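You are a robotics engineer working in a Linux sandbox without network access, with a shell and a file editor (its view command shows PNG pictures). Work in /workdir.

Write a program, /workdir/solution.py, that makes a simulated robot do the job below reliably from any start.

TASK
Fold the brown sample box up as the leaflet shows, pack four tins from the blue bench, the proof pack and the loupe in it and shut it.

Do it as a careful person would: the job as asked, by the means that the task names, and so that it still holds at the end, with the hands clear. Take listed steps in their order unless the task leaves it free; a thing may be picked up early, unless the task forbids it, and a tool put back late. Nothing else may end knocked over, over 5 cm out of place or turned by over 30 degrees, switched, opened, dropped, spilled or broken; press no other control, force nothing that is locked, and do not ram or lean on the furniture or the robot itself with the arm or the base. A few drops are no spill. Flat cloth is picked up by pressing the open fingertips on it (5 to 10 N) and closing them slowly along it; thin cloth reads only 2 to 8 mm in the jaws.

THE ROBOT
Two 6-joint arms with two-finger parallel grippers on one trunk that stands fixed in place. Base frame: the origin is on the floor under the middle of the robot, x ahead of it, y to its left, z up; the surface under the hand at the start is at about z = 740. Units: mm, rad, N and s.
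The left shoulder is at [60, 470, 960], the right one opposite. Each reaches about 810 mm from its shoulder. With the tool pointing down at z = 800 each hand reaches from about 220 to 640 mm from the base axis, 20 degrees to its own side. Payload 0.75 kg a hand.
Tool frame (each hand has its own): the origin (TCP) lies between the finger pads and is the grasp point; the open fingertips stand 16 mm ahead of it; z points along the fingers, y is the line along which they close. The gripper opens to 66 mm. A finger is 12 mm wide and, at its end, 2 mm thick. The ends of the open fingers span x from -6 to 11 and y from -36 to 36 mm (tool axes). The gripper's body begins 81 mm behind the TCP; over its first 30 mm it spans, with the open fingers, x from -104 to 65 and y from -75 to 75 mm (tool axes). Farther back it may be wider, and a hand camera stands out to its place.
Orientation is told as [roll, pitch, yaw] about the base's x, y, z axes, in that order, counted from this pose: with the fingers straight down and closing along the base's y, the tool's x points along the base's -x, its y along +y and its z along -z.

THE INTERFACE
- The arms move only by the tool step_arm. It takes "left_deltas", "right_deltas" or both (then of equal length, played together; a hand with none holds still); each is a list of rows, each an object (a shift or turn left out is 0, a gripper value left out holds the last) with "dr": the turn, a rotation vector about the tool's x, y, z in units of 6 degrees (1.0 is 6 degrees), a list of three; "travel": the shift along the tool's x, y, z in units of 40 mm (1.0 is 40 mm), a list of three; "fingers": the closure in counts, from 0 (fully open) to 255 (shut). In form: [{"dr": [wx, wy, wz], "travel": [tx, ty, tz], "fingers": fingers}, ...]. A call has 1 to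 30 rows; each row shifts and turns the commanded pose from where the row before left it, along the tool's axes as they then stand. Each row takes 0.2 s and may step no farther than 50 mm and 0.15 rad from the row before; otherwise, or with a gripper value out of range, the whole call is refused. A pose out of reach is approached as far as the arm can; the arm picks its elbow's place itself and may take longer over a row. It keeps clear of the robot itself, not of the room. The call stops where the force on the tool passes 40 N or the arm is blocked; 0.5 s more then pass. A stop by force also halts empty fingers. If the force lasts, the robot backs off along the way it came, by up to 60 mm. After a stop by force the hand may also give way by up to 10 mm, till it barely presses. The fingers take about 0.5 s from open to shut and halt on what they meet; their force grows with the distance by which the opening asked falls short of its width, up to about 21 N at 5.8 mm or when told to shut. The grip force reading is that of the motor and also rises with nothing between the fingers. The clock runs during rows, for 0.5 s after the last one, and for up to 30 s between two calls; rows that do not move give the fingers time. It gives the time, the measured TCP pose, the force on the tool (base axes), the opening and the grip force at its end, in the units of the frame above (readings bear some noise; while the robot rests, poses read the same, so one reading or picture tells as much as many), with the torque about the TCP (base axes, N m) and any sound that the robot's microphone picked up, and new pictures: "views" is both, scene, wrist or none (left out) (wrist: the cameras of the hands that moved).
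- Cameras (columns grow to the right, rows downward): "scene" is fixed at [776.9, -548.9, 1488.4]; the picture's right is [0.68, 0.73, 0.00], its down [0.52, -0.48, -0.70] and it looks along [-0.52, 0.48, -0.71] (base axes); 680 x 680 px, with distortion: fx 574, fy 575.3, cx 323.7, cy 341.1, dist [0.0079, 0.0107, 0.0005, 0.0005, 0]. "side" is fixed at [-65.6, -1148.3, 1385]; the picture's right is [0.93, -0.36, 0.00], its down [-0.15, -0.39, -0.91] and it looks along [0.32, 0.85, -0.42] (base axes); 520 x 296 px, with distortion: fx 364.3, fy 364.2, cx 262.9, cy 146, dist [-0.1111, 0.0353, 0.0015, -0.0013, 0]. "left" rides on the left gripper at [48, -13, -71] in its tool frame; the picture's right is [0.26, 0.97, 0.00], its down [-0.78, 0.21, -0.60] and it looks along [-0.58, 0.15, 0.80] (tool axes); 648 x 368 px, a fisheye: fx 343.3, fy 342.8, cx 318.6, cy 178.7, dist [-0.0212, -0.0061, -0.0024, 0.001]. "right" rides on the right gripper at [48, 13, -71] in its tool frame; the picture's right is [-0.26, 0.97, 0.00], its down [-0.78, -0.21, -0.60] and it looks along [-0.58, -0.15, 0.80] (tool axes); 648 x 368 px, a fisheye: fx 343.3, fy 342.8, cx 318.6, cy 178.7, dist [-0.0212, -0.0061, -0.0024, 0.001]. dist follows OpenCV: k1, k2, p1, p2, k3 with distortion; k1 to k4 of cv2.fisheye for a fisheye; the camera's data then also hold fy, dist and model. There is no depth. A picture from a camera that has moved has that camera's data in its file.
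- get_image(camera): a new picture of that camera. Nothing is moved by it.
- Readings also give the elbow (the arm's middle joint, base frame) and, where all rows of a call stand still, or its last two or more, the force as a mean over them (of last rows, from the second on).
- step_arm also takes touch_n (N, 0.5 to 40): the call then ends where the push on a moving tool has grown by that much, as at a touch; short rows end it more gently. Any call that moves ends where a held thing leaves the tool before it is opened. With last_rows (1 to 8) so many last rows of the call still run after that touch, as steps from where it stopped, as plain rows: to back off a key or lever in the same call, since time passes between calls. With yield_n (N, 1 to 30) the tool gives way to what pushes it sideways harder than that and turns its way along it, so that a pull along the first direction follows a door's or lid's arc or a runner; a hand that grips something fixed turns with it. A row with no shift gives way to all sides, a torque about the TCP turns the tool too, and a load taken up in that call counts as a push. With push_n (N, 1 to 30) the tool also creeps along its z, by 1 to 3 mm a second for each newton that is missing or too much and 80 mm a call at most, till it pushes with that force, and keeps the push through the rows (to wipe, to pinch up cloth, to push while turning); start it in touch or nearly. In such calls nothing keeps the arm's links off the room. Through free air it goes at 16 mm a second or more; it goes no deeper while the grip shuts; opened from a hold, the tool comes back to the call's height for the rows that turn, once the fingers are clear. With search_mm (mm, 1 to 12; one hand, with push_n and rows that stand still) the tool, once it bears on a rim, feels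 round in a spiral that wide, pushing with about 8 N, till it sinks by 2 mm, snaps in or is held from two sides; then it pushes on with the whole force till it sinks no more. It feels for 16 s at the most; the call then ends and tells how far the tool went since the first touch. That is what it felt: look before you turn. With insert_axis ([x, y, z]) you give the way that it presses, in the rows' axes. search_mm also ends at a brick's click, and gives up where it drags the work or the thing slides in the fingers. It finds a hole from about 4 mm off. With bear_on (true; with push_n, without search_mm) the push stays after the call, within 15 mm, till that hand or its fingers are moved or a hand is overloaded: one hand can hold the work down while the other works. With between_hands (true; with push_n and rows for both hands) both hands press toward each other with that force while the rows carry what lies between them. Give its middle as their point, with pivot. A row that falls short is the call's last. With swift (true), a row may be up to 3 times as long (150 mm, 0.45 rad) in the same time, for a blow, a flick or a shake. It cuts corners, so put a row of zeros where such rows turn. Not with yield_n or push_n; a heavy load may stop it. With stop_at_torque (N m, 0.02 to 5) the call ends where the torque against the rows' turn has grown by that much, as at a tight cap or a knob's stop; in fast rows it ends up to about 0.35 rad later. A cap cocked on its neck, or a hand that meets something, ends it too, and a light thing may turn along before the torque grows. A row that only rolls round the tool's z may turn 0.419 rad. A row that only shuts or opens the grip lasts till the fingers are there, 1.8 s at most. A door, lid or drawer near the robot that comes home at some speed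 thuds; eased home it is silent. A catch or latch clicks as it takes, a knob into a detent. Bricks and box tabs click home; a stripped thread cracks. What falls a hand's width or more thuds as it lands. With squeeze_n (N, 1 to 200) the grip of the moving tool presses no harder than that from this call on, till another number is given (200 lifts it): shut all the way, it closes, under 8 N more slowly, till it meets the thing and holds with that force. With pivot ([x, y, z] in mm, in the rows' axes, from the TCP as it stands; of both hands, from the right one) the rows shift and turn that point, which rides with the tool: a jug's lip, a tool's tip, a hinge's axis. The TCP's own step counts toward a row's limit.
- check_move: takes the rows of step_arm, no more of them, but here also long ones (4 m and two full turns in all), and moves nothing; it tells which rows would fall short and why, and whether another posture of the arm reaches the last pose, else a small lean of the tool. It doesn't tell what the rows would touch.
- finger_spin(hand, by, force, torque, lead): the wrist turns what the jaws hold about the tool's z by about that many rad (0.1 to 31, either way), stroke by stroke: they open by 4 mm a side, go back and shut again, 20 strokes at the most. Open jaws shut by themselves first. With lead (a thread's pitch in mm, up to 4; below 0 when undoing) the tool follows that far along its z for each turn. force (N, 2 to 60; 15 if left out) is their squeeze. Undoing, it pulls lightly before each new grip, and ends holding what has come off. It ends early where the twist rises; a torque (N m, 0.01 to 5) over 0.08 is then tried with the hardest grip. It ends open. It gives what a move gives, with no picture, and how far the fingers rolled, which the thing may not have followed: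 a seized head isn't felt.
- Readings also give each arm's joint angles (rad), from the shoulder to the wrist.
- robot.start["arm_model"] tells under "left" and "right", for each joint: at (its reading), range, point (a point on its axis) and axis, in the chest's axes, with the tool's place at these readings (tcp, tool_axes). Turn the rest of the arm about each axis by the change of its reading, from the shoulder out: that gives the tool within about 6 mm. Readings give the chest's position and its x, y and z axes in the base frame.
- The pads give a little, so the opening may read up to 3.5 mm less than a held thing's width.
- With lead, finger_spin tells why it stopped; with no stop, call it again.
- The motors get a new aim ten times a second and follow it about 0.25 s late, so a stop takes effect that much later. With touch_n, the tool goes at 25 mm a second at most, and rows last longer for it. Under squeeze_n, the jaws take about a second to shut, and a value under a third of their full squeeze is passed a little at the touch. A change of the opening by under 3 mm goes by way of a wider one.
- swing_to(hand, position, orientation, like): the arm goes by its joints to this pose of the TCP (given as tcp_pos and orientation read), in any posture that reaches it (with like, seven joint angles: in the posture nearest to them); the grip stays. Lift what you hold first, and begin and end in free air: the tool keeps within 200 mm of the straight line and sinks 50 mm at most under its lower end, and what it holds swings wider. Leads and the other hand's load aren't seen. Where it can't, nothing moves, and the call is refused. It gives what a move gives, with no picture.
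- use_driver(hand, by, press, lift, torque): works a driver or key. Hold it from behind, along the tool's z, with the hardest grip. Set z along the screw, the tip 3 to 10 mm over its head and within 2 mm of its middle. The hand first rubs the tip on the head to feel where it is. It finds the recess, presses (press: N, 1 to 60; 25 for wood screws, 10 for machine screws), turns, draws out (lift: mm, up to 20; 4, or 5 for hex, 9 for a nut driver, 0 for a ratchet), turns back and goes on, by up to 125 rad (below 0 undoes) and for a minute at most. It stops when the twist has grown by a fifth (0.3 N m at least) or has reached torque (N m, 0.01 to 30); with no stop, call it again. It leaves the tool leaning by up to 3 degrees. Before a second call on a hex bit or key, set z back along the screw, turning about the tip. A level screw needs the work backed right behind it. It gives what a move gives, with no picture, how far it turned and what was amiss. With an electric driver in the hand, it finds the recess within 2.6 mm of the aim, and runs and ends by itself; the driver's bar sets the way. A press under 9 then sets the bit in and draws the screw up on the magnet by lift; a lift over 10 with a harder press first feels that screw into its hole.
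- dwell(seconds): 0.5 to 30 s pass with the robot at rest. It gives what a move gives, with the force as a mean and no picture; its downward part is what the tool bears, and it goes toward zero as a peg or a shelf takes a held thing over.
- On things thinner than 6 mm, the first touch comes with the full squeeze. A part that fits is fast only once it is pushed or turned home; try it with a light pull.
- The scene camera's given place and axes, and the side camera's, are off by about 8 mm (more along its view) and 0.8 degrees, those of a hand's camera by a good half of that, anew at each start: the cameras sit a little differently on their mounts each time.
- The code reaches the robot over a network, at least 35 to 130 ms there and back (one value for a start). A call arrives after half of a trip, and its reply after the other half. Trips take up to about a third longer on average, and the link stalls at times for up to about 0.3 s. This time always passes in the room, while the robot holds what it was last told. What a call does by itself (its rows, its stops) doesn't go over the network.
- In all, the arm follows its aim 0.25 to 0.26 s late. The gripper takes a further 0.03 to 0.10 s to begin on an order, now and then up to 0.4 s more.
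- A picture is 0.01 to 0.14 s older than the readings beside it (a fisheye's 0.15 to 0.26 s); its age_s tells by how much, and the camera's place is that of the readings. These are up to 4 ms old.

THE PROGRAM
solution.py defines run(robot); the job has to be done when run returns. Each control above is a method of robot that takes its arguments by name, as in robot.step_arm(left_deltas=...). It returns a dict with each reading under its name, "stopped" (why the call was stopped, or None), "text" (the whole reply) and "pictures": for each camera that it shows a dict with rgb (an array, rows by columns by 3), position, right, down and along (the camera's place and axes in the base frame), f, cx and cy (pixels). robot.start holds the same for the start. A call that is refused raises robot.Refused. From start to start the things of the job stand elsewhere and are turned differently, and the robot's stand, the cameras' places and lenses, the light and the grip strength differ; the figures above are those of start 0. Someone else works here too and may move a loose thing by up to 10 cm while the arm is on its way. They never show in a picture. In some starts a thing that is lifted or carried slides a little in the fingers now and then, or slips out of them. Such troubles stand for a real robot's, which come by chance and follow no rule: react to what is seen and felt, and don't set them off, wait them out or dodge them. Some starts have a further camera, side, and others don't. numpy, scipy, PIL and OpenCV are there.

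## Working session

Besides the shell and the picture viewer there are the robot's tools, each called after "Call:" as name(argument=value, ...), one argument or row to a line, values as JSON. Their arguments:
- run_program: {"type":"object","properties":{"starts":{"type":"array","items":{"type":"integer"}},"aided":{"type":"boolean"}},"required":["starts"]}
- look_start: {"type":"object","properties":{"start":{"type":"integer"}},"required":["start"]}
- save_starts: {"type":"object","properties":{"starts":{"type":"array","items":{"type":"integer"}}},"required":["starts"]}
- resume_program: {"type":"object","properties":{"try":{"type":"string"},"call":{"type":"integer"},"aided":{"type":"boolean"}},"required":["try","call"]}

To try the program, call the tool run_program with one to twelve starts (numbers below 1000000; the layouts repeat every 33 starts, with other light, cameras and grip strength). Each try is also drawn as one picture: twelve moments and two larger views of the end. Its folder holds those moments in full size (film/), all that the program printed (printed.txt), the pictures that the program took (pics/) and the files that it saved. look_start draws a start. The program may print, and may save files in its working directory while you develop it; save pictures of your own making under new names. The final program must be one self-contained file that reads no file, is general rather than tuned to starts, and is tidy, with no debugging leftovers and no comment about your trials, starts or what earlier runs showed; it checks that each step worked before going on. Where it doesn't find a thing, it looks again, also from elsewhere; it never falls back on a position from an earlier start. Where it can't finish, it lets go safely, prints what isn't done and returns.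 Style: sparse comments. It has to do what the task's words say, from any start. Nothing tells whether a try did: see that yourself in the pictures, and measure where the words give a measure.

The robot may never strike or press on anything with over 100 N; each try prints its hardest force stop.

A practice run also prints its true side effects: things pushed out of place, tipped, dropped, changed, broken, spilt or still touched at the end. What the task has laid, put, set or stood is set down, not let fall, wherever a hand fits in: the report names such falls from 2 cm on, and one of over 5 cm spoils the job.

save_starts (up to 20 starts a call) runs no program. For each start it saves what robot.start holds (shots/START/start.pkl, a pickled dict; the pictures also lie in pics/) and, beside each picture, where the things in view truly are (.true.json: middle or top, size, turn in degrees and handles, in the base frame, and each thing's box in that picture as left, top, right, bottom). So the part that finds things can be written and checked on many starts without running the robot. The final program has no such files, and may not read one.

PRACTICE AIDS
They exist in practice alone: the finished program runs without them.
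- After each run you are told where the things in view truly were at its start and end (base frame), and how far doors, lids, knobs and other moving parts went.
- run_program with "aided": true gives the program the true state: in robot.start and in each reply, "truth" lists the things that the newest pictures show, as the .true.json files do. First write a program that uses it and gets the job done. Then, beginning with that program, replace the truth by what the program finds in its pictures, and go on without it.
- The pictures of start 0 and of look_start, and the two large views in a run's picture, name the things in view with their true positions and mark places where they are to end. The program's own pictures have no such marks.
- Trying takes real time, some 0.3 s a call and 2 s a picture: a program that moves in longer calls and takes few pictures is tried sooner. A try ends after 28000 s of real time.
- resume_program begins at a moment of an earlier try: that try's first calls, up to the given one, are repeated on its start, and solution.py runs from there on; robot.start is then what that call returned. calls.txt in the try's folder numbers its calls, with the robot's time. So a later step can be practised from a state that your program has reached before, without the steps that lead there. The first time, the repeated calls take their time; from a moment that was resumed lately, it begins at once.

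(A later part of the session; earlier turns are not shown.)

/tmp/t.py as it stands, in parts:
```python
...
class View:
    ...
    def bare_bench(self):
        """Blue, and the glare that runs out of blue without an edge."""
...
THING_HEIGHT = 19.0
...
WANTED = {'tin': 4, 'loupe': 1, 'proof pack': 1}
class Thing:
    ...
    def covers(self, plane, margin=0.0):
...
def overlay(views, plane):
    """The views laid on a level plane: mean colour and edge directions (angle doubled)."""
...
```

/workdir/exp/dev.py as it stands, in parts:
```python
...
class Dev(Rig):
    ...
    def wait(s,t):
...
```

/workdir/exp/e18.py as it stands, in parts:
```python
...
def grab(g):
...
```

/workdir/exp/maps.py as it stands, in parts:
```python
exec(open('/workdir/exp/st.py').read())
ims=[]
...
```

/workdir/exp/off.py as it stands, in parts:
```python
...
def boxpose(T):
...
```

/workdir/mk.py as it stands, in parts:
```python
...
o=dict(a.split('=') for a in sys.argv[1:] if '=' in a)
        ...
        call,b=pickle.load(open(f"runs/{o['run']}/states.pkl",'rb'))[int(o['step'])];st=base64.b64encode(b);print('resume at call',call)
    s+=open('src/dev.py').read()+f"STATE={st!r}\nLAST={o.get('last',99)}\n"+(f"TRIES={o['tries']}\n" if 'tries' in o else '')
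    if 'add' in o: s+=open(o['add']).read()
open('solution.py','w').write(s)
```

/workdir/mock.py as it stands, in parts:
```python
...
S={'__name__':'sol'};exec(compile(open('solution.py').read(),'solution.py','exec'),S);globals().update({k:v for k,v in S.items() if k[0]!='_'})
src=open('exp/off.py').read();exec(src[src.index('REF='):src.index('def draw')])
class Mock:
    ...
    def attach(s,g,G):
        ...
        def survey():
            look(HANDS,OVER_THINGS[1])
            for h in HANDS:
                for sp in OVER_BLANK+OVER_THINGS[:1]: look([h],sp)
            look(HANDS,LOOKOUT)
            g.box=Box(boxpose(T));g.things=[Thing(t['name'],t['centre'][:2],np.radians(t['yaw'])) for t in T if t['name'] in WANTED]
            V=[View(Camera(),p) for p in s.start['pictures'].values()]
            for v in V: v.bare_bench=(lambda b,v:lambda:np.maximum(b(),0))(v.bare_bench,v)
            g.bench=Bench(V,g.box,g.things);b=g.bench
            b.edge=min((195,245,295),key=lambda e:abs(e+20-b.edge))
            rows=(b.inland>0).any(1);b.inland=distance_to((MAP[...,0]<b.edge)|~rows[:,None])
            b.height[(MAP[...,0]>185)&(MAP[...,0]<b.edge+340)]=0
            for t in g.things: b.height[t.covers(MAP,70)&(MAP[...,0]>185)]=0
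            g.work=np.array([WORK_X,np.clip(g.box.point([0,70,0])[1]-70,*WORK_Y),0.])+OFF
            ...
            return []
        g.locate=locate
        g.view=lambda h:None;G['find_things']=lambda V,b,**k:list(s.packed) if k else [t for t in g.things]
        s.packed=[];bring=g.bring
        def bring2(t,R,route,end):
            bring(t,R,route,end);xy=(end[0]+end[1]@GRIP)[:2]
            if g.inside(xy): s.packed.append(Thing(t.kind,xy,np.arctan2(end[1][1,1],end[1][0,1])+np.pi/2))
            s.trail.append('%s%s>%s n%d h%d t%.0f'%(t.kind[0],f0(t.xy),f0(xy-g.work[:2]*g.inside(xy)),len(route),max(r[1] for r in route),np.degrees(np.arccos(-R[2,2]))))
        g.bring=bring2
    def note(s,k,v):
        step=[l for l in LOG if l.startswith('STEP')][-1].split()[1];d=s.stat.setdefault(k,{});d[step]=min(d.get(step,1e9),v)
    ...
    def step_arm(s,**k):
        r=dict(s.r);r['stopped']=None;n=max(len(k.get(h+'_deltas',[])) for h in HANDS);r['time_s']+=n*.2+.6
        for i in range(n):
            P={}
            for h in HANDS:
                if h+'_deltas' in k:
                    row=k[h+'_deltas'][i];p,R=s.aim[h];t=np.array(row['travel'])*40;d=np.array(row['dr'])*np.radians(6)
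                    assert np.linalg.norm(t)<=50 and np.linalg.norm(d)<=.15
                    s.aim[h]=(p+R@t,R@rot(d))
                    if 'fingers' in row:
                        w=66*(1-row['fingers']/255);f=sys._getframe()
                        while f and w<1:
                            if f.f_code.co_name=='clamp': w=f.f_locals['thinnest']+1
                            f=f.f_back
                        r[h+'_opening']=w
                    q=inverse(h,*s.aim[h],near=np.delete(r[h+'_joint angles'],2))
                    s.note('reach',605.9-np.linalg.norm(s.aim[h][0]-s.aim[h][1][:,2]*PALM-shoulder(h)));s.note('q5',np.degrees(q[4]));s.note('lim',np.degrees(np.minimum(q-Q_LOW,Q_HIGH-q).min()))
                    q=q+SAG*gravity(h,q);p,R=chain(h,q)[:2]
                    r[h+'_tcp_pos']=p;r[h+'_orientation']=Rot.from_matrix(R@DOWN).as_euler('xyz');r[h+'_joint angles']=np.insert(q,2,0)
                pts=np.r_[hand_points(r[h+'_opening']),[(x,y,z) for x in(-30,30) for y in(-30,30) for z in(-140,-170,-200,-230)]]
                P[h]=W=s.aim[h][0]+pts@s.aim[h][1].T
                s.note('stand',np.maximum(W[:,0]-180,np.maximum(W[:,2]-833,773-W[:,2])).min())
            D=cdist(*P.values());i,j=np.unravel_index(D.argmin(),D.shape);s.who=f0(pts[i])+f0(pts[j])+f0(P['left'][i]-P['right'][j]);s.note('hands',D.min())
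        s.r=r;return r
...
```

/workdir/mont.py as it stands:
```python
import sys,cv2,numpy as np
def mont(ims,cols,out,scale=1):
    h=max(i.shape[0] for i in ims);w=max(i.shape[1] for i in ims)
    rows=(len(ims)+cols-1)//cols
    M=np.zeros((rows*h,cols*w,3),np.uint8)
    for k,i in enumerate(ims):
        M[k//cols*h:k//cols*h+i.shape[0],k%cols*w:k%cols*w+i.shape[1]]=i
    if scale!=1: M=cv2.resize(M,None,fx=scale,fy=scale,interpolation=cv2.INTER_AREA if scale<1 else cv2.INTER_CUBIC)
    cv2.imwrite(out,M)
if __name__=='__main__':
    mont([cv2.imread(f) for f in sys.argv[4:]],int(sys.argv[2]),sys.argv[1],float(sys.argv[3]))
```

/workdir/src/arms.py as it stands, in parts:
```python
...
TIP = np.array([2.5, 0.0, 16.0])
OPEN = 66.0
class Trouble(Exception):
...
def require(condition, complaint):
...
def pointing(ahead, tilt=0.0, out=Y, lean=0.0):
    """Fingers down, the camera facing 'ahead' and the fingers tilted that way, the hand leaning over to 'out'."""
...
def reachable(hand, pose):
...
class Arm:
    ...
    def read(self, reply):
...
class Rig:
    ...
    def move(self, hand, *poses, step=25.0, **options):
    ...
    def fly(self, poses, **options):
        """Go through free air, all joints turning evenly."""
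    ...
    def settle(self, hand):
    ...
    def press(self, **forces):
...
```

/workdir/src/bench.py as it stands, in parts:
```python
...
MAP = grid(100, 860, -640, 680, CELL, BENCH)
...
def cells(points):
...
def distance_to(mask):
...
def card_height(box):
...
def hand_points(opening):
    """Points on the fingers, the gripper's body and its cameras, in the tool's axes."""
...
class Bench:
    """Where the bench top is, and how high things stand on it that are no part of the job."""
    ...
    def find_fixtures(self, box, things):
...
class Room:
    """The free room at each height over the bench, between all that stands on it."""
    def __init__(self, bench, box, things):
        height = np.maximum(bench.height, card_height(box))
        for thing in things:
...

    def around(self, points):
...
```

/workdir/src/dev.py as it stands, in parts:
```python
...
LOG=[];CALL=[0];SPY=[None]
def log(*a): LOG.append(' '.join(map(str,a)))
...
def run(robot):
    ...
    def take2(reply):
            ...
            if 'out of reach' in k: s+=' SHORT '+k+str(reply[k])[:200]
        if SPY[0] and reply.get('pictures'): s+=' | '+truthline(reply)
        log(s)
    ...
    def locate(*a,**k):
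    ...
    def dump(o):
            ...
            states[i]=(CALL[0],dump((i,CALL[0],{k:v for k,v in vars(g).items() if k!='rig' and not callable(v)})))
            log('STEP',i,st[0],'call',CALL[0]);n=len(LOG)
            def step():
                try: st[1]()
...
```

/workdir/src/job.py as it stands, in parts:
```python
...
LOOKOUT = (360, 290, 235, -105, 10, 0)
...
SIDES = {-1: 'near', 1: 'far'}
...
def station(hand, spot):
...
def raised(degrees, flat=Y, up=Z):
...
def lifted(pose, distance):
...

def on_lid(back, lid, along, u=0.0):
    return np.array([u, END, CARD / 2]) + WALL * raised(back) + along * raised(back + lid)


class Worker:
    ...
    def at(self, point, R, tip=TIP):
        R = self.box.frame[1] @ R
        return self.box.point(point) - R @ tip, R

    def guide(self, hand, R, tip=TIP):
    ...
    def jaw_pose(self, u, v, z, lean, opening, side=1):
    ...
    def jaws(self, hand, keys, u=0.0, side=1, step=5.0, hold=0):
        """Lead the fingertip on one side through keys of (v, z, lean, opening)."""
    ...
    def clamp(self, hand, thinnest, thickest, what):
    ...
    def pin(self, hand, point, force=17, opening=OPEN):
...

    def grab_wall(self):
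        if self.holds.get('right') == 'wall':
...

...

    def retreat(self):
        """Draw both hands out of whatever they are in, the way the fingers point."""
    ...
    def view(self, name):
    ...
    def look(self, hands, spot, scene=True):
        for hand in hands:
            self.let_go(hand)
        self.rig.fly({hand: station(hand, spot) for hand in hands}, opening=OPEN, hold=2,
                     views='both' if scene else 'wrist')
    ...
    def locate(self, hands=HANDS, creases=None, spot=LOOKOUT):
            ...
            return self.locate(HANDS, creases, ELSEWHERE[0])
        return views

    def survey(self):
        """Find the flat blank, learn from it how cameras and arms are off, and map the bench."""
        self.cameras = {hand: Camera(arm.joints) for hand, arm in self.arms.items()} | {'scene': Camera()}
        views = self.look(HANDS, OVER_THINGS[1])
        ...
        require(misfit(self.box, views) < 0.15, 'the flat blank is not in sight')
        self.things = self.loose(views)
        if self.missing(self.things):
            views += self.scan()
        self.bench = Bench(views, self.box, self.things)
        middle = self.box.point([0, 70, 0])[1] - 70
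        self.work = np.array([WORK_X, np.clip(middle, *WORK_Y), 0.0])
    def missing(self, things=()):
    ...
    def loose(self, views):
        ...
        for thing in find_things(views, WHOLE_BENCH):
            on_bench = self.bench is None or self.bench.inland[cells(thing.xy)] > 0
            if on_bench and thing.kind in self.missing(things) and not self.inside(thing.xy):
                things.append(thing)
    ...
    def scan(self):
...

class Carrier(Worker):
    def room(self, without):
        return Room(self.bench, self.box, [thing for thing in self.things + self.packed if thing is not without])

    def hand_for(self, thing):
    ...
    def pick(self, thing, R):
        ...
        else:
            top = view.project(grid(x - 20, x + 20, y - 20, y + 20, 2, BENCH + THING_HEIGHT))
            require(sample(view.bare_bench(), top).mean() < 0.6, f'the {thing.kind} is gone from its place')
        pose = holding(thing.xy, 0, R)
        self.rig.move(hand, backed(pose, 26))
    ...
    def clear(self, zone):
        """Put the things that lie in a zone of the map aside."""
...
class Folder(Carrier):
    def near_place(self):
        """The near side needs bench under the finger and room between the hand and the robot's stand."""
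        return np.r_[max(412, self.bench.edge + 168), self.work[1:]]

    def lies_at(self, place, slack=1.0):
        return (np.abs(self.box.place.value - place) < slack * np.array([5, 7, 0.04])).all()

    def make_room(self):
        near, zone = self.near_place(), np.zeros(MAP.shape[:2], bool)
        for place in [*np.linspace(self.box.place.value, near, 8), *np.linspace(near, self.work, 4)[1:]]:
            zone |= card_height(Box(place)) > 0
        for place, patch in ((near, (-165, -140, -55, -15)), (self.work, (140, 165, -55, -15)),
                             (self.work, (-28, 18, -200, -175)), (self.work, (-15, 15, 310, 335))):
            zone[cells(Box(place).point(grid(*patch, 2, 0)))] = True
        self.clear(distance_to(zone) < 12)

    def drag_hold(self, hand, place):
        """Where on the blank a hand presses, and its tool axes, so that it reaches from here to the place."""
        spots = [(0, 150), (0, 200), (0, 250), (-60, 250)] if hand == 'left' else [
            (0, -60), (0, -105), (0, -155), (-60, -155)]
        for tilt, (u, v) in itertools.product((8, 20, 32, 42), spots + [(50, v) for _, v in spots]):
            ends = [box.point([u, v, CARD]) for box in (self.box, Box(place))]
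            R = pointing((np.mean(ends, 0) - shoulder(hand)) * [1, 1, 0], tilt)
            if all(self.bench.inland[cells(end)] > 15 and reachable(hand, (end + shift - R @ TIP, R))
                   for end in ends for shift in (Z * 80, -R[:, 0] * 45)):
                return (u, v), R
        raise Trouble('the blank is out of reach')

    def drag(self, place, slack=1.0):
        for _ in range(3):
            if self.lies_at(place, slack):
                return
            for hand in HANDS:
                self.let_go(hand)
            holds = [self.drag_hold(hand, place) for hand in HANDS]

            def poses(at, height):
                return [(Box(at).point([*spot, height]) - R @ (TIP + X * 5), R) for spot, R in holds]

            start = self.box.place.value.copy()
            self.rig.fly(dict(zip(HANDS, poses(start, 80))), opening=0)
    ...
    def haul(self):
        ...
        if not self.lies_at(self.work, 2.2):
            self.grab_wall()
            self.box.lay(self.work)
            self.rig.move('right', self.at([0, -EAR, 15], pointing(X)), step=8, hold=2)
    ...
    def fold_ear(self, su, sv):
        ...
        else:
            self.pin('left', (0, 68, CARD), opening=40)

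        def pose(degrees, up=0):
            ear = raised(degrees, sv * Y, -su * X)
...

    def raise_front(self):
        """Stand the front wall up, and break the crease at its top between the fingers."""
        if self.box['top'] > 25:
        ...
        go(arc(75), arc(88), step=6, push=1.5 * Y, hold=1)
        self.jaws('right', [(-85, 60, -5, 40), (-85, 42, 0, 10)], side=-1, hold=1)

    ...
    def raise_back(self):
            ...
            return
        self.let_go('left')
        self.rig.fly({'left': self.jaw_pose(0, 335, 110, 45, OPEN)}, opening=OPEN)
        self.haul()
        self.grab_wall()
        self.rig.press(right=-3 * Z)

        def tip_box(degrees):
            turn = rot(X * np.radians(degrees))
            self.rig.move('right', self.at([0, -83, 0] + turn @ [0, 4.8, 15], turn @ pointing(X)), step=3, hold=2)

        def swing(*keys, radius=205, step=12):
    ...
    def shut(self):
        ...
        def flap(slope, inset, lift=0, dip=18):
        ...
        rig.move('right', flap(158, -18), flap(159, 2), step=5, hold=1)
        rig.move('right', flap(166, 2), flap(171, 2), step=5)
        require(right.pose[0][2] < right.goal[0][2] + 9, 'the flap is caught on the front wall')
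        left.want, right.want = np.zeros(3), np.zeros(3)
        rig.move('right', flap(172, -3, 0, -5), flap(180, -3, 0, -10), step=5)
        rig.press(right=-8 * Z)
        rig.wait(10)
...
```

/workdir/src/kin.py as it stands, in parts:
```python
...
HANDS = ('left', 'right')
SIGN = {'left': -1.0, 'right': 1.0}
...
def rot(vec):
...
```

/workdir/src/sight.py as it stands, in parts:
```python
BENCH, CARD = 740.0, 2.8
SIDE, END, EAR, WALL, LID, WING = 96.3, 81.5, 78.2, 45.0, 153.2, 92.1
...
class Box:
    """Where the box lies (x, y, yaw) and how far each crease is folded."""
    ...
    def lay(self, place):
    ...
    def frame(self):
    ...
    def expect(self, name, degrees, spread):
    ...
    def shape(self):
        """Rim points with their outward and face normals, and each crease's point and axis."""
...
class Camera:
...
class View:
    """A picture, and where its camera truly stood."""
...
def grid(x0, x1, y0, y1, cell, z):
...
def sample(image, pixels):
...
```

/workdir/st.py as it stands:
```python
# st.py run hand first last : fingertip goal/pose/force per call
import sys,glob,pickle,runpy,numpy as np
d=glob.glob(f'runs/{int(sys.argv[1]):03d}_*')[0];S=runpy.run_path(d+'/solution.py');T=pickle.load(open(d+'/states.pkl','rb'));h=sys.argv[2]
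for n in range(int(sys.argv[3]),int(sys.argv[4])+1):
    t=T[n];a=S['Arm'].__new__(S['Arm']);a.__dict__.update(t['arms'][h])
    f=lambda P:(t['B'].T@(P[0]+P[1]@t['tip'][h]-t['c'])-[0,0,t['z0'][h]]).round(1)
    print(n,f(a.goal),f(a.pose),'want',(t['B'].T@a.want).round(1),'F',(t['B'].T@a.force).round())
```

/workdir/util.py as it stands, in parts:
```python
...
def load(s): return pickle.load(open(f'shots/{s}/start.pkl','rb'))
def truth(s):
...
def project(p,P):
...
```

View /workdir/view/a.png

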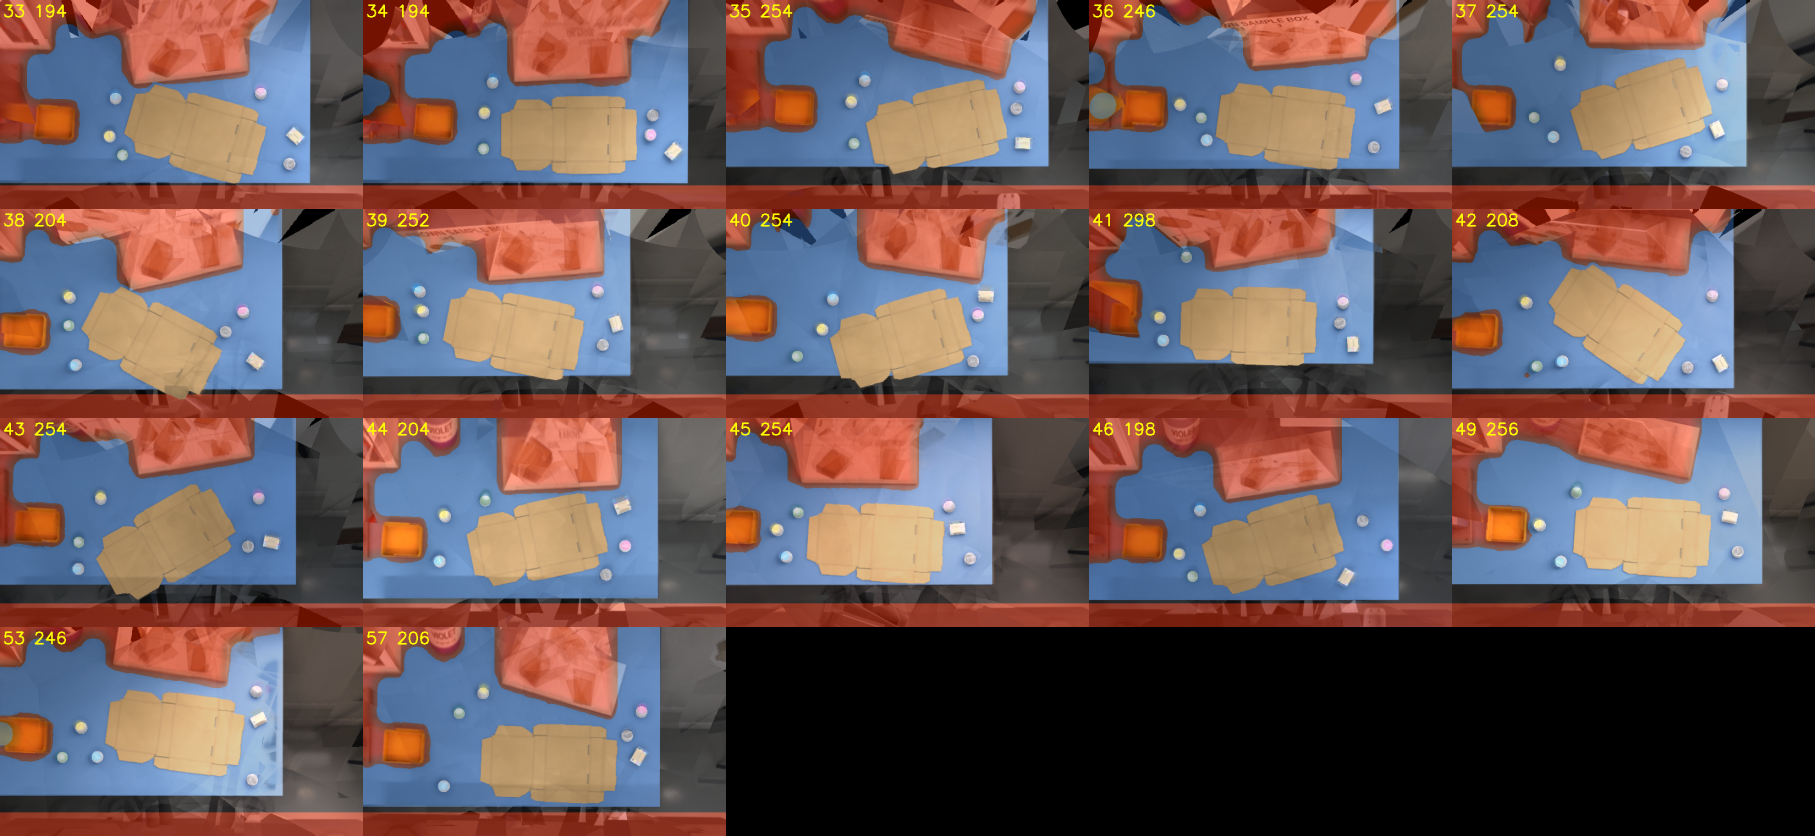

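```bash
cd /workdir && cp -r src old/src047 && python3 - <<'E'
s=open('src/job.py').read()
def cut(a,b,new):
    global s
    i=s.index(a);j=s.index(b,i);s=s[:i]+new+s[j:]
def rep(a,b):
    global s
    assert s.count(a)>=1,a
    s=s.replace(a,b)
rep("""        R = self.box.frame[1] @ R
        return self.box.point(point) - R @ tip, R
""","""        return self.box.pose(point, R, tip)
""")
cut("    def grab_wall(self):","    def retreat",'''    def grab(self, hand, point, R, thickness=CARD):
        """Clamp a standing wall from above."""
        if self.holds.get(hand) == (*point, 0):
            return
        self.let_go(hand)
        self.rig.fly({hand: self.at([*point[:2], 80], R)}, opening=38)
        self.rig.move(hand, self.at(point, R), step=12)
        self.rig.settle(hand)
        self.clamp(hand, thickness / 3, thickness + 4, 'the wall')
        self.holds[hand] = (*point, 0)

    def grab_front(self):
        self.grab('right', (0, -EAR, 15), pointing(X), 3 * CARD)

    def let_go(self, *hands):
        for hand in set(hands) & set(self.holds):
            self.rig.press(**{hand: 0})
            if self.holds.pop(hand)[-1] == 0:
                self.rig.move(hand, opening=38, hold=2)
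            pose = self.arms[hand].goal
            self.rig.move(hand, lifted(pose, BENCH + 100 - pose[0][2]))

''')
rep("self.grab_wall()\n        self.rig.press(right=-3","self.grab_front()\n        self.rig.press(right=-3")
rep("self.grab_wall()\n            self.rig.press(right=-15","self.grab_front()\n            self.rig.press(right=-15")
rep("""        for hand in hands:
            self.let_go(hand)
        self.rig.fly({hand: station""","""        self.let_go(*hands)
        self.rig.fly({hand: station""")
rep("""        self.things = self.loose(views)
        if self.missing(self.things):
            views += self.scan()
        self.bench = Bench(views, self.box, self.things)
""","""        self.bench = Bench(overlay(views, MAP)[1])
        self.things = self.loose(views)
        if self.missing(self.things):
            self.scan()
        self.bench.find_fixtures(self.box, self.things)
""")
rep("""            on_bench = self.bench is None or self.bench.inland[cells(thing.xy)] > 0
            if on_bench and thing.kind""","""            if self.bench.inland[cells(thing.xy)] > 0 and thing.kind""")
rep("""                break
        return views


class Carrier""","""                break


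class Carrier""")
rep("""            top = view.project(grid(x - 20, x + 20, y - 20, y + 20, 2, BENCH + THING_HEIGHT))
            require(sample(view.bare_bench(), top).mean() < 0.6, f'the {thing.kind} is gone from its place')
""","""            edges = overlay([view], grid(x - 18, x + 18, y - 18, y + 18, 1.5, BENCH + THING_HEIGHT))[1]
            require(np.abs(edges).mean() > 0.15, f'the {thing.kind} is gone from its place')
""")
cut("    def near_place(self):","        def pose(degrees, up=0):",'''    def near_place(self):
        """The near side needs bench under its ears and room between the hand and the robot's stand."""
        return np.r_[max(402, self.bench.edge + 160), self.work[1:]]

    def lies_at(self, place):
        return (np.abs(self.box.place.value - place) < [8, 12, 0.06]).all()

    def make_room(self):
        near, zone = self.near_place(), np.zeros(MAP.shape[:2], bool)
        for place in [*np.linspace(self.box.place.value, near, 8), *np.linspace(near, self.work, 4)[1:]]:
            zone |= card_height(Box(place)) > 0
        for place, patch in ((near, (-160, -140, -115, -15)), (self.work, (140, 160, -115, -15)),
                             (self.work, (-38, 8, -200, -175)), (self.work, (-15, 15, 310, 335))):
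            zone[cells(Box(place).point(grid(*patch, 2, 0)))] = True
        self.clear(distance_to(zone) < 12)

    def ear_hold(self, sides, way):
        """A hand, a side, and the poses on one of its ears that can be kept along the way and through the bend."""
        room = Room(self.bench, None, self.things)
        for tilt, s, hand in itertools.product((15, 25, 5, 35, -10), sides, HANDS[::-1]):
            pose, first = partial(on_ear, hand, s, tilt), self.box[SIDES[s] + ' side']
            poses = [pose(place, first) for place in way] + [pose(way[0], first, 60), pose(way[-1], 90)]
            if (first < 32 and self.bench.inland[cells(poses[0][0])] > 36 and all(reachable(hand, each) for each in poses)
                    and all(room.around(p + hand_points(50) @ R.T) > 8 for p, R in poses)):
                return hand, s, pose
        raise Trouble('no ear of the blank is within reach')

    def pinch_ear(self, hand, pose):
        """Close across the ear's width, pressing, so that the inner fingertip sinks into the slit beside it."""
        arm = self.arms[hand]
        self.rig.fly({hand: pose(60, 2)}, opening=54)
        for lean in (2, 3, 1, 2.5):
            self.rig.move(hand, pose(10, lean), step=12, opening=54, hold=1)
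            self.rig.settle(hand)
            arm.want = -3 * Z
            self.rig.move(hand, pose(2, lean), step=4, hold=1)
            self.rig.move(hand, opening=0, hold=10, squeeze_n=7.5)
            self.rig.move(hand, pose(1, 0), step=1, hold=2)
            self.rig.move(hand, hold=3, squeeze_n=200)
            self.rig.press(**{hand: 0})
            if 33 < arm.opening < 41:
                return
            self.rig.move(hand, pose(10, lean), step=4, opening=arm.opening + 4)
        raise Trouble('the ear is not in the jaws')

    def bend_side(self, sides, place):
        """Slide the flat blank to a place by an ear, and bend that ear's side up far enough to get under it."""
        way = np.linspace(self.box.place.value, place, 7)
        hand, s, pose = self.ear_hold(sides, way)
        name, first = SIDES[s] + ' side', self.box[SIDES[s] + ' side']
        self.let_go(*HANDS)
        self.pinch_ear(hand, partial(pose, way[0], first))
        self.rig.move(hand, *[pose(at, first, 4) for at in way], step=8, hold=1)
        self.rig.move(hand, *[pose(place, degrees) for degrees in np.linspace(first, 50, 8)], step=3, hold=8)
        self.rig.move(hand, pose(place, 36), pose(place, 25), step=3)
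        self.rig.move(hand, opening=45, hold=2)
        self.rig.move(hand, pose(place, 25, 60))
        self.box.lay(place)
        self.locate(HANDS, {name: (24, 0, 48)})
        require(self.box[name] > 14, 'it lies flat again')

    def haul(self):
        """Bring the box within both hands' reach by its near side."""
        if not self.lies_at(self.work):
            self.let_go(*HANDS)
            point, R = (-SIDE - 2, -30, 27), pointing(Y, 10)
            self.rig.fly({'left': station('left', LOOKOUT)})
            self.grab('right', point, R)
            way = np.linspace(self.box.place.value, self.work, 5)
            self.rig.move('right', *[Box(place).pose(point, R) for place in way], step=8, hold=2)
            self.box.lay(self.work)
            self.locate()

    def get_under(self, crease, out, length, R, angle):
        """Lay the inside of an open finger against the edge of a panel that is a little way up."""
        crease = np.r_[crease, CARD / 2]
        tip = TIP + X * 6 * (R[2, 0] < -0.1) + Y * OPEN / 2 * np.sign(R[:, 1] @ out)

        def below(degrees):
            edge = crease + (length - 1) * raised(degrees - 2, out)
            return edge + R[:, 2] * min(length / 6 + 3, (4.5 - edge[2]) / R[2, 2])

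        go = self.guide('right', R, tip)
        self.rig.fly({'right': self.at(below(angle) + out * 9 + Z * 60, R, tip)}, opening=OPEN)
        go(below(angle) + out * 9, step=10)
        self.rig.settle('right')
        go(below(angle), step=4, push=-2 * out, hold=1)
        return go, below

    def raise_side(self, s):
        name, out, place = SIDES[s] + ' side', s * X, self.work if s > 0 else self.near_place()
        if self.box[name] >= 76:
            return
        if s > 0:
            self.haul()
        elif not self.lies_at(place):
            self.bend_side((s, -s), place)
        if self.box[name] <= 14:
            self.bend_side((s,), place)

        def arc(degrees):
            return [s * SIDE, -30, CARD / 2] + 35.3 * raised(degrees, out)

        self.pin('left', (0, 62, CARD), 18)
        go, below = self.get_under([s * SIDE, -30], out, 44.3, pointing(Y, 25 if s > 0 else 12, out, 10), self.box[name])
        go(*map(below, np.linspace(self.box[name], 76, 7)), step=4, push=1.5 * Z - 4 * out)
        go(arc(85), arc(100), step=6, push=-3.5 * out)
        go(arc(120), arc(146), step=6, push=-2.5 * (out + Z), hold=1)
        go(push=-4.4 * out - 10 * Z, hold=4)
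        self.rig.wait(12)
        go(arc(110), arc(80), arc(70) + Z * 45, step=10, push=0)
        for ear in (' front ear', ' back ear'):
            self.box.expect(SIDES[s] + ear, -8, 8)
        self.locate(['right'], {name: (85, 0, 100)})
        require(self.box[name] >= 76, 'it does not stand')

    def fold_ear(self, su, sv):
        name = SIDES[su] + (' back ear' if sv > 0 else ' front ear')
        hand, top, seconds, enough = ('left', 155, 8, 65) if sv > 0 else ('right', 110, 0, 38)
        if self.box[name] >= enough:
            return
        self.haul()
        self.let_go(hand)
        if sv > 0:
            self.pin('right', (0, -72, CARD))
        else:
            self.pin('left', (0, 68, CARD), opening=40)

''')
cut("        self.pin('left', (0, 68, CARD), opening=40)\n        go, arc = self.pry","        self.jaws('right', [(-85, 60",'''        self.haul()
        if self.box['front'] <= 12:
            self.bend_front()
        self.pin('left', (0, 68, CARD), opening=40)
        go, below = self.get_under([-10, -END], -Y, 93.3, pointing(X, 0, -Y, 10), self.box['front'])
        go(*map(below, np.linspace(self.box['front'], 76, 7)), step=6, push=2.5 * Y + Z)
        go([-10, -84.4, 85.6], step=6, push=1.5 * Y, hold=1)
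''')
rep("""    def raise_front(self):
""",'''    def bend_front(self):
        """Tip the box by its near side, which lifts the front edge off the bench, and bend that up by half."""
        def tip_box(degrees):
            turn = rot(Y * np.radians(degrees))
            self.rig.move('left', self.at(SIDE * X + turn @ (point - SIDE * X), turn @ R), step=6, hold=1)

        point, R = (-SIDE - 2, 35, 27), pointing(-Y, 10)
        self.grab('left', point, R)
        tip_box(10)
        go, below = self.get_under([-20, -END], -Y, 93.3, pointing(X, 0, -Y, 25), 14)
        tip_box(0)
        self.rig.press(left=-8 * Z)
        go(*map(below, np.linspace(14, 52, 6)), step=6, push=2 * Y + Z, hold=5)
        go(below(38), below(24), below(24) - 12 * Y, below(24) + [0, -30, 60], step=10, push=0)
        self.locate(HANDS, {'front': (25, 0, 56)})
        require(self.box['front'] > 12, 'it lies flat again')

    def raise_front(self):
''')
rep("""        self.let_go('left')
        self.rig.fly({'left': self.jaw_pose(0, 335, 110, 45, OPEN)}, opening=OPEN)
        self.haul()
""","""        self.haul()
        self.let_go('left')
        self.rig.fly({'left': self.jaw_pose(0, 335, 110, 45, OPEN)}, opening=OPEN)
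""")
rep("""def on_lid(back""",'''def on_ear(hand, s, tilt, place, degrees, height=0.0, lean=0.0):
    """The jaws across the ear next to that hand, its side folded up as far as the gripper's body allows."""
    degrees = min(degrees, 51 - abs(tilt) / 4)
    point = [s * SIDE, -98 * SIGN[hand], CARD / 2 + height] + 22.3 * raised(degrees - 3.6, s * X)
    return Box(place).pose(point, pointing(Y * SIGN[hand], tilt, s * X, lean - degrees), TIP + X * 6 * np.sign(tilt))


def on_lid(back''')
rep("""        rig.move('right', flap(166, 2), flap(171, 2), step=5)
        require(right.pose[0][2] < right.goal[0][2] + 9, 'the flap is caught on the front wall')
        left.want, right.want = np.zeros(3), np.zeros(3)
        rig.move('right', flap(172, -3, 0, -5), flap(180, -3, 0, -10), step=5)
""","""        right.want = 1.5 * Y - 2 * Z
        rig.move('right', flap(166, 2), flap(171, 2), flap(174, 3, 0, 11), flap(177, 3, 0, 4), step=4)
        require(right.pose[0][2] < right.goal[0][2] + 9, 'the flap is caught on the front wall')
        left.want, right.want = np.zeros(3), -3 * Z
        rig.move('right', flap(179, 0, 0, -4), flap(180, -3, 0, -10), step=5)
""")
open('src/job.py','w').write(s)
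s=open('src/bench.py').read()
rep("np.maximum(bench.height, card_height(box))","np.maximum(bench.height, card_height(box) if box else 0)")
open('src/bench.py','w').write(s)
s=open('mock.py').read()
cut("            V=[View(Camera(),p)","            g.work=",'''            d=pickle.load(open('shots/benches.pkl','rb'))[s.n];g.bench=Bench.__new__(Bench);vars(g.bench).update(d)
''')
rep("if f.f_code.co_name=='clamp'","if f.f_code.co_name=='pinch_ear': w=38\n                            if f.f_code.co_name=='clamp'")
rep("        g.bring=bring2\n","""        g.bring=bring2;eh=g.ear_hold
        def eh2(*a):
            r=eh(*a);s.trail.append(str(r[2].args));return r
        g.ear_hold=eh2
""")
open('mock.py','w').write(s)
s=open('src/dev.py').read()
rep("            log('STEP',i,st[0],'call',CALL[0]);n=len(LOG)\n","            log('STEP',i,st[0],'call',CALL[0]);SPY[0]='scene' if i in SPIED else None\n")
open('src/dev.py','w').write(s)
s=open('mk.py').read()
rep("LAST={o.get('last',99)}\\n","LAST={o.get('last',99)}\\nSPIED=[{o.get('spy','')}]\\n")
open('mk.py','w').write(s)
E
python3 - <<'E'
import sys,pickle;sys.path.insert(0,'/workdir')
exec(''.join(open(f'/workdir/old/src047/{f}.py').read() for f in('kin','arms','sight','things','bench','job')))
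import util
src=open('/workdir/exp/off.py').read();exec(src[src.index('REF='):src.index('def draw')])
out={}
for n in range(33):
    T=util.truth(n);st=util.load(n);box=Box(boxpose(T));things=[Thing(t['name'],t['centre'][:2],np.radians(t['yaw'])) for t in T if t['name'] in WANTED]
    b=Bench([View(Camera(),p) for p in st['pictures'].values()],box,things)
    b.edge=min((200,250,300),key=lambda e:abs(e+15-b.edge))
    rows=(b.inland>0).any(1);b.inland=distance_to((MAP[...,0]<b.edge)|~rows[:,None])
    b.height[(MAP[...,0]>185)&(MAP[...,0]<b.edge+340)]=0
    for t in things: b.height[t.covers(MAP,70)&(MAP[...,0]>185)]=0
    out[n]=vars(b)
pickle.dump(out,open('/workdir/shots/benches.pkl','wb'))
E
cd /workdir; python3 mk.py last=10 tries=1; (seq 0 32 | xargs -P2 -n17 python3 mock.py) 2>&1 | sed 's/[tpl]([^;]*; //g' | paste - - - | cut -c1-210 | sort -k2 -n
```

```text
                                                              ~~~~~~~~^^^	  File "solution.py", line 1770, in run	    ok=g.insist(st[0],step,st[2])
                  ~~~~^^^^^^^^^^^^^^^^^^^^^^^^^^	FileNotFoundError: [Errno 2] No such file or directory: 'shots/benches.pkl'	## 17 EXC FileNotFoundError(2, 'No such file or directory')
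         ~~~~~^^	  File "/workdir/mock.py", line 23, in survey	    d=pickle.load(open('shots/benches.pkl','rb'))[s.n];g.bench=Bench.__new__(Bench);vars(g.bench).update(d)
    LOG.clear();m=Mock(n);t=time.time();print('##',n,end=' ');S['run'](m)	                                                              ~~~~~~~~^^^	  File "solution.py", line 1770, in run
    ok=g.insist(st[0],step,st[2])	  File "solution.py", line 1685, in insist	    step()
    ~~~~^^	  File "solution.py", line 1768, in step	    try: st[1]()
  File "/workdir/mock.py", line 23, in survey	    d=pickle.load(open('shots/benches.pkl','rb'))[s.n];g.bench=Bench.__new__(Bench);vars(g.bench).update(d)	                  ~~~~^^^^^^^^^^^^^^^^^^^^^^^^^^
  File "solution.py", line 1685, in insist	    step()	    ~~~~^^
  File "solution.py", line 1768, in step	    try: st[1]()	         ~~~~~^^
## 0 EXC FileNotFoundError(2, 'No such file or directory')	Traceback (most recent call last):	  File "/workdir/mock.py", line 73, in <module>
FileNotFoundError: [Errno 2] No such file or directory: 'shots/benches.pkl'		
Traceback (most recent call last):	  File "/workdir/mock.py", line 73, in <module>	    LOG.clear();m=Mock(n);t=time.time();print('##',n,end=' ');S['run'](m)Traceback (most recent call last):
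  File "<stdin>", line 8, in <module>
TypeError: Bench.__init__() takes 2 positional arguments but 4 were given
```

```bash
cd /workdir && python3 - <<'E'
import sys,pickle;sys.path.insert(0,'/workdir')
exec(open('/workdir/runs/047_start57/solution.py').read())
import util
src=open('/workdir/exp/off.py').read();exec(src[src.index('REF='):src.index('def draw')])
out={}
for n in range(33):
    T=util.truth(n);st=util.load(n);box=Box(boxpose(T));things=[Thing(t['name'],t['centre'][:2],np.radians(t['yaw'])) for t in T if t['name'] in WANTED]
    b=Bench([View(Camera(),p) for p in st['pictures'].values()],box,things)
    b.edge=min((200,250,300),key=lambda e:abs(e+15-b.edge))
    rows=(b.inland>0).any(1);b.inland=distance_to((MAP[...,0]<b.edge)|~rows[:,None])
    b.height[(MAP[...,0]>185)&(MAP[...,0]<b.edge+340)]=0
    for t in things: b.height[t.covers(MAP,70)&(MAP[...,0]>185)]=0
    out[n]=vars(b)
pickle.dump(out,open('/workdir/shots/benches.pkl','wb'))
E
cat > all.sh <<'E'
# sh all.sh [mock options]: dry run of all layouts
python3 mock.py $(seq 0 16) $@ > /tmp/m1 2>&1 & python3 mock.py $(seq 17 32) $@ > /tmp/m2 2>&1; wait
cat /tmp/m1 /tmp/m2 | sed 's/[tpl]([^;]*; //g' | tr '\n' ' ' | sed 's/##/\n/g; s/  */ /g' | cut -c1-220
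E
sh all.sh
```

```text
 0 END OK 537 s ('left', -1, 15); ('left', 1, 15) 6s reach | q5 3:15 | lim 3:9 | stand 2:17 8:14 | hands 2:12 3:29 4:15 8:21 
 1 END OK 538 s ('right', 1, 5); ('right', -1, 15) 7s reach 1:17 | q5 | lim 2:7 3:9 | stand 8:14 | hands 2:12 3:29 4:15 8:21 
 2 END OK 539 s ('right', -1, 15); ('right', 1, 15) 9s reach 1:14 | q5 3:13 | lim 1:6 3:9 | stand 8:14 | hands 2:13 3:29 4:15 8:21 
 3 END OK 513 s ('left', -1, 15); ('right', 1, 15) 8s reach | q5 3:13 | lim 3:9 | stand 8:14 | hands 2:13 3:29 4:15 8:21 
 4 END OK 515 s ('right', -1, 15); ('right', 1, 15) 7s reach | q5 3:13 | lim 3:9 | stand 8:14 | hands 2:13 3:29 4:15 8:21 
 5 END OK 492 s ('left', -1, 15); ('right', 1, 15) 6s reach 3:18 | q5 3:15 | lim 3:6 | stand 8:14 | hands 2:12 3:28 4:14 8:22 
 6 END OK 491 s ('left', -1, 15); ('right', 1, 15) 6s reach 3:18 | q5 3:15 | lim 3:6 | stand 8:14 | hands 2:13 3:28 4:14 8:22 
 7 END OK 512 s ('right', -1, 15); ('right', 1, 15) 7s reach | q5 3:13 | lim 3:9 | stand 8:14 | hands 2:13 3:29 4:15 8:21 
 8 Could not raise the near side: no ear of the blank is within reach FAILED 2 raise the near side 1s reach | q5 | lim | stand | hands 
 9 END OK 516 s ('left', -1, 15); ('right', 1, 15) 7s reach 3:18 | q5 3:15 | lim 3:6 | stand 8:14 | hands 2:12 3:28 4:14 8:22 
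 10 END OK 490 s ('right', -1, 15); ('right', 1, 15) 5s reach 3:18 | q5 3:15 | lim 3:6 | stand 8:14 | hands 2:13 3:28 4:14 8:22 
 11 END OK 490 s ('right', -1, 15); ('right', 1, 15) 4s reach | q5 3:13 | lim 3:9 | stand 8:14 | hands 2:12 3:29 4:15 8:21 
 12 END OK 535 s ('left', -1, 15); ('right', 1, 15) 8s reach 1:14 3:18 | q5 3:15 | lim 1:7 3:6 | stand 8:14 | hands 2:13 3:28 4:14 8:22 
 13 END OK 532 s ('right', -1, 15); ('right', 1, 15) 8s reach | q5 3:13 | lim 3:9 | stand 8:14 | hands 2:12 3:29 4:15 8:21 
 14 END OK 508 s ('left', -1, 15); ('right', 1, 15) 7s reach | q5 3:13 | lim 3:9 | stand 8:14 | hands 2:12 3:29 4:15 8:21 
 15 END OK 509 s ('right', -1, 15); ('right', 1, 15) 8s reach | q5 3:13 | lim 3:9 | stand 8:14 | hands 2:13 3:29 4:15 8:21 
 16 END OK 491 s ('right', -1, 15); ('right', 1, 15) 7s reach | q5 3:13 | lim 3:9 | stand 8:14 | hands 2:13 3:29 4:15 8:21 
 17 END OK 536 s ('left', -1, 15); ('right', 1, 15) 7s reach 1:20 | q5 3:13 | lim 1:9 3:9 | stand 8:14 | hands 2:13 3:29 4:15 8:21 
 18 END OK 538 s ('right', -1, 15); ('right', 1, 15) 8s reach 1:17 | q5 3:13 | lim 1:7 3:9 | stand 8:14 | hands 2:13 3:29 4:15 8:21 
 19 END OK 513 s ('left', -1, 15); ('right', 1, 15) 7s reach 3:18 | q5 3:15 | lim 3:6 | stand 8:14 | hands 2:12 3:28 4:14 8:22 
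 20 END OK 491 s ('right', -1, 15); ('right', 1, 15) 6s reach | q5 3:13 | lim 3:9 | stand 8:14 | hands 2:13 3:29 4:15 8:21 
 21 END OK 490 s ('left', -1, 15); ('right', 1, 15) 6s reach | q5 3:13 | lim 2:8 3:9 | stand 8:14 | hands 2:15 3:29 4:15 8:21 
 22 Could not raise the near side: no ear of the blank is within reach FAILED 2 raise the near side l(372,307)>(388,360) n5 h12 t0 3s reach | q5 | lim 1:9 | stand | hands 
 23 END OK 511 s ('right', 1, 15); ('right', -1, 15) 7s reach | q5 2:13 | lim 3:9 | stand 8:14 | hands 2:13 3:29 4:15 8:21 
 24 END OK 468 s ('left', 1, 15); ('right', -1, 15) 4s reach | q5 2:15 | lim 2:7 3:9 | stand 8:14 | hands 2:12 3:29 4:15 8:21 
 25 END OK 490 s ('left', -1, 15); ('right', 1, 15) 5s reach | q5 3:13 | lim 3:9 | stand 8:14 | hands 2:13 3:29 4:15 8:21 
 26 END OK 511 s ('right', -1, 15); ('right', 1, 15) 7s reach 1:9 2:16 | q5 3:13 | lim 3:9 | stand 8:14 | hands 2:15 3:29 4:15 8:21 
 27 Could not raise the near side: no ear of the blank is within reach FAILED 2 raise the near side p(489,-158)>(492,-232) n6 h12 t0 4s reach 1:15 | q5 | lim 1:4 | stand | hands 
 28 END OK 514 s ('right', -1, 15); ('right', 1, 15) 7s reach 3:18 | q5 3:15 | lim 2:9 3:6 | stand 8:14 | hands 2:15 3:28 4:14 8:22 
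 29 END OK 532 s ('left', -1, 15); ('right', 1, 15) 8s reach | q5 3:13 | lim 3:9 | stand 8:14 | hands 2:13 3:29 4:15 8:21 
 30 END OK 490 s ('left', -1, 15); ('left', 1, 15) 6s reach | q5 3:15 | lim 3:9 | stand 2:13 8:14 | hands 2:12 3:29 4:15 8:21 
 31 END OK 493 s ('right', -1, 15); ('right', 1, 15) 6s reach | q5 3:13 | lim 3:9 | stand 8:14 | hands 2:12 3:29 4:15 8:21 
 32 END OK 512 s ('right', -1, 15); ('right', 1, 15) 6s reach 3:18 | q5 3:15 | lim 3:6 | stand 8:14 | hands 2:13 3:28 4:14 8:22 
```

```bash
cd /workdir && python3 mock.py 4 >/dev/null; grep -A1 "LOW" /tmp/mock.log | grep -v "^--" | cut -c1-120 | awk '/LOW/{if(!m||$3<m){m=$3;l=$0};next}{print l" @ "$0;m=0}' | cut -c1-170; python3 - <<'E'
exec(open('/workdir/exp/st.py').read())
import util
src=open('/workdir/exp/off.py').read();exec(src[src.index('REF='):src.index('def draw')])
B=pickle.load(open('/workdir/shots/benches.pkl','rb'))
for n in range(33):
    place=boxpose(util.truth(n));b=Bench.__new__(Bench);vars(b).update(B[n]);room=Room(b,None,[]);end=np.array([max(402,b.edge+160),0,0])
    o=[]
    for s in (-1,1):
        for h in HANDS[::-1]:
            ok=[t for t in (-10,5,15,25,35,45) if reachable(h,on_ear(h,s,t,place,0)) and reachable(h,on_ear(h,s,t,place,0,60))]
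            ok2=[t for t in ok if reachable(h,on_ear(h,s,t,end,0)) and reachable(h,on_ear(h,s,t,end,90))]
            p,R=on_ear(h,s,15,place,0)
            o.append('%s%+d in%d gap%d %s %s'%(h[0],s,b.inland[cells(p)],room.around(p+hand_points(50)@R.T),ok[:1],ok2[:1]))
    if n in (8,22,27,1,23,24): print(n,(place*[1,1,57.3]).round(),b.edge,' | '.join(o))
E
```

```text
  LOW hands 13 (-110,-35,-89)(-110,0,-89)(-5,5,-10) @ 91 156s raise_side:19 R(-35,-24,28) e(17.6,-18.5,-14.6) F(0,-0,-0) w66.0
  LOW hands 15 (-110,-35,-89)(-110,35,-89)(-4,10,10) @ 158 308s fold_ear:25 L(-54,81,27) e(0.2,0.6,5.5) F(0,1,-0) w2.0
  LOW stand 14  @ 201 402s bend_front:7>grab:7
  LOW hands 21 (-110,35,-134)(28,75,-69)(-19,7,-4) @ 213 423s raise_front:6>bend_front:12 R(-20,-103,69) e(1.3,10.1,14.3) F(0,-0,-0) w66.0
1 [ 375. -132.    1.] 200 r-1 in60 gap0 [-10] [5] | l-1 in58 gap0 [-10] [5] | r+1 in272 gap10 [-10] [15] | l+1 in294 gap39 [45] [45]
8 [436.  38.  -1.] 300 r-1 in18 gap56 [-10] [15] | l-1 in20 gap60 [-10] [15] | r+1 in254 gap94 [35] [] | l+1 in258 gap49 [15] []
22 [ 356. -171.   -8.] 200 r-1 in26 gap0 [-10] [5] | l-1 in54 gap0 [5] [5] | r+1 in258 gap34 [-10] [15] | l+1 in290 gap40 [] []
23 [390. -80.   3.] 250 r-1 in28 gap16 [-10] [5] | l-1 in18 gap6 [-10] [5] | r+1 in246 gap62 [-10] [15] | l+1 in256 gap43 [25] [35]
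24 [358. -62.  -2.] 200 r-1 in38 gap0 [-10] [5] | l-1 in44 gap0 [-10] [5] | r+1 in266 gap31 [-10] [15] | l+1 in280 gap33 [15] [15]
27 [423.  84.  -0.] 300 r-1 in6 gap44 [-10] [15] | l-1 in8 gap46 [-10] [15] | r+1 in244 gap69 [] [] | l+1 in244 gap22 [-10] []
```

```bash
cd /workdir && cat > ed.py <<'E'
import os
class F:
    def __init__(s,n): s.n=n if '.' in n else f'src/{n}.py';s.n=os.path.join('/workdir',s.n);s.s=open(s.n).read()
    def rep(s,a,b,n=1):
        assert s.s.count(a)==n,(s.s.count(a),a);s.s=s.s.replace(a,b);open(s.n,'w').write(s.s);return s
    def cut(s,a,b,new):
        i=s.s.index(a);j=s.s.index(b,i);s.s=s.s[:i]+new+s.s[j:];open(s.n,'w').write(s.s);return s
E
python3 - <<'E'
from ed import F
f=F('job')
f.rep("Room(self.bench, None, self.things)","Room(self.bench, None, [])")
f.rep("""            if (first < 32 and self.bench.inland[cells(poses[0][0])] > 36 and all(reachable(hand, each) for each in poses)
                    and all(room.around(p + hand_points(50) @ R.T) > 8 for p, R in poses)):
""","""            borne = self.bench.inland[cells(self.box.point([s * SIDE, -98 * SIGN[hand], 0]))] > 8
            if first < 32 and borne and all(reachable(hand, (p, R)) and room.around(p + hand_points(50) @ R.T) > 8
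                                            for p, R in poses):
""")
f.rep("max(402, self.bench.edge + 160)","max(405, self.bench.edge + 125)")
f.rep("pointing(Y, 25 if s > 0 else 12, out, 10)","pointing(Y, 25, out, 10)")
f.rep("[s * SIDE, -30, CARD / 2]","[s * SIDE, -36, CARD / 2]").rep("[s * SIDE, -30], out","[s * SIDE, -36], out")
f.rep("(-SIDE - 2, 35, 27), pointing(-Y, 10)","(-SIDE - 2, 40, 29), pointing(-Y, 18)")
E
python3 mk.py last=10 tries=1; sh all.sh | awk '{$2="";$3="";$4="";$5="";print}' | sed 's/[()'"'"',]//g' | cut -c1-130
```

```text
    
0     left -1 15; left 1 15 8s reach | q5 2:12 3:15 | lim 3:10 | stand 2:17 8:14 | hands 4:15
1     right 1 5; right -1 15 8s reach 1:17 2:19 | q5 2:12 | lim 2:7 3:10 | stand 8:14 | hands 4:15
2     right -1 15; right 1 15 7s reach | q5 2:12 3:13 | lim 3:10 | stand 8:14 | hands 4:15
3     left -1 15; right 1 15 7s reach | q5 2:12 3:13 | lim 3:10 | stand 8:14 | hands 4:15
4     right -1 15; right 1 15 7s reach | q5 2:12 3:13 | lim 3:10 | stand 8:14 | hands 4:15
5     left -1 15; right 1 15 6s reach | q5 2:13 3:15 | lim 3:7 | stand 8:14 | hands 4:14
6     left -1 15; right 1 15 6s reach | q5 2:13 3:15 | lim 3:7 | stand 8:14 | hands 4:14
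7     right -1 15; right 1 15 6s reach | q5 2:12 3:13 | lim 3:10 | stand 8:14 | hands 4:15
8     right -1 15; right 1 15 4s reach | q5 2:15 3:15 | lim 3:7 | stand 8:14 | hands 4:14
9     left -1 15; right 1 15 5s reach | q5 2:13 3:15 | lim 3:7 | stand 8:14 | hands 4:14
10     right -1 15; right 1 15 4s reach | q5 2:13 3:15 | lim 3:7 | stand 8:14 | hands 4:14
11     right -1 15; right 1 15 7s reach 1:10 2:17 | q5 2:12 3:13 | lim 3:10 | stand 8:14 | hands 4:15
12     right -1 15; right 1 15 8s reach 1:14 | q5 2:13 3:15 | lim 1:8 3:7 | stand 2:18 8:14 | hands 4:14
13     right -1 15; right 1 15 8s reach | q5 2:12 3:13 | lim 3:10 | stand 8:14 | hands 4:15
14     left -1 15; right 1 15 7s reach | q5 2:12 3:13 | lim 3:10 | stand 8:14 | hands 4:15
15     right -1 15; right 1 15 6s reach | q5 2:12 3:13 | lim 3:10 | stand 8:14 | hands 4:15
16     right -1 15; right 1 15 6s reach | q5 2:12 3:13 | lim 3:10 | stand 8:14 | hands 4:15
17     left -1 15; right 1 15 8s reach 1:20 | q5 2:12 3:13 | lim 1:9 3:10 | stand 8:14 | hands 4:15
18     right -1 15; right 1 15 8s reach 1:18 | q5 2:12 3:13 | lim 1:7 3:10 | stand 8:14 | hands 4:15
19     left -1 15; right 1 15 7s reach | q5 2:13 3:15 | lim 3:7 | stand 8:14 | hands 4:14
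20     right -1 15; right 1 15 6s reach | q5 2:12 3:13 | lim 3:10 | stand 8:14 | hands 4:15
21     right -1 15; right 1 15 6s reach | q5 2:14 3:13 | lim 3:10 | stand 8:14 | hands 4:15
22     near side: no ear of the blank is within reach FAILED 2 raise the near side l372307>388360 n5 h12 t0 4s reach | q5 | lim 1:
23     right -1 15; right 1 15 7s reach | q5 2:12 3:13 | lim 3:10 | stand 2:17 8:14 | hands 4:15
24     left 1 15; right -1 15 6s reach | q5 2:12 | lim 2:7 3:10 | stand 8:14 | hands 4:15
25     right -1 15; right 1 15 6s reach | q5 2:12 3:13 | lim 3:10 | stand 2:17 8:14 | hands 4:15
26     right -1 15; right 1 15 4s reach | q5 2:14 3:13 | lim 3:10 | stand 8:14 | hands 4:15
27     right -1 15; right 1 15 5s reach | q5 2:15 3:15 | lim 3:7 | stand 8:14 | hands 4:14
28     right -1 15; right 1 15 5s reach | q5 2:15 3:15 | lim 3:7 | stand 8:14 | hands 4:14
29     left -1 15; right 1 15 8s reach | q5 2:12 3:13 | lim 3:10 | stand 8:14 | hands 4:15
30     left -1 15; left 1 15 7s reach | q5 2:12 3:15 | lim 3:10 | stand 2:13 8:14 | hands 4:15
31     right -1 15; right 1 15 6s reach | q5 2:12 3:13 | lim 3:10 | stand 8:14 | hands 4:15
32     right -1 15; right 1 15 7s reach | q5 2:13 3:15 | lim 3:7 | stand 8:14 | hands 4:14
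```

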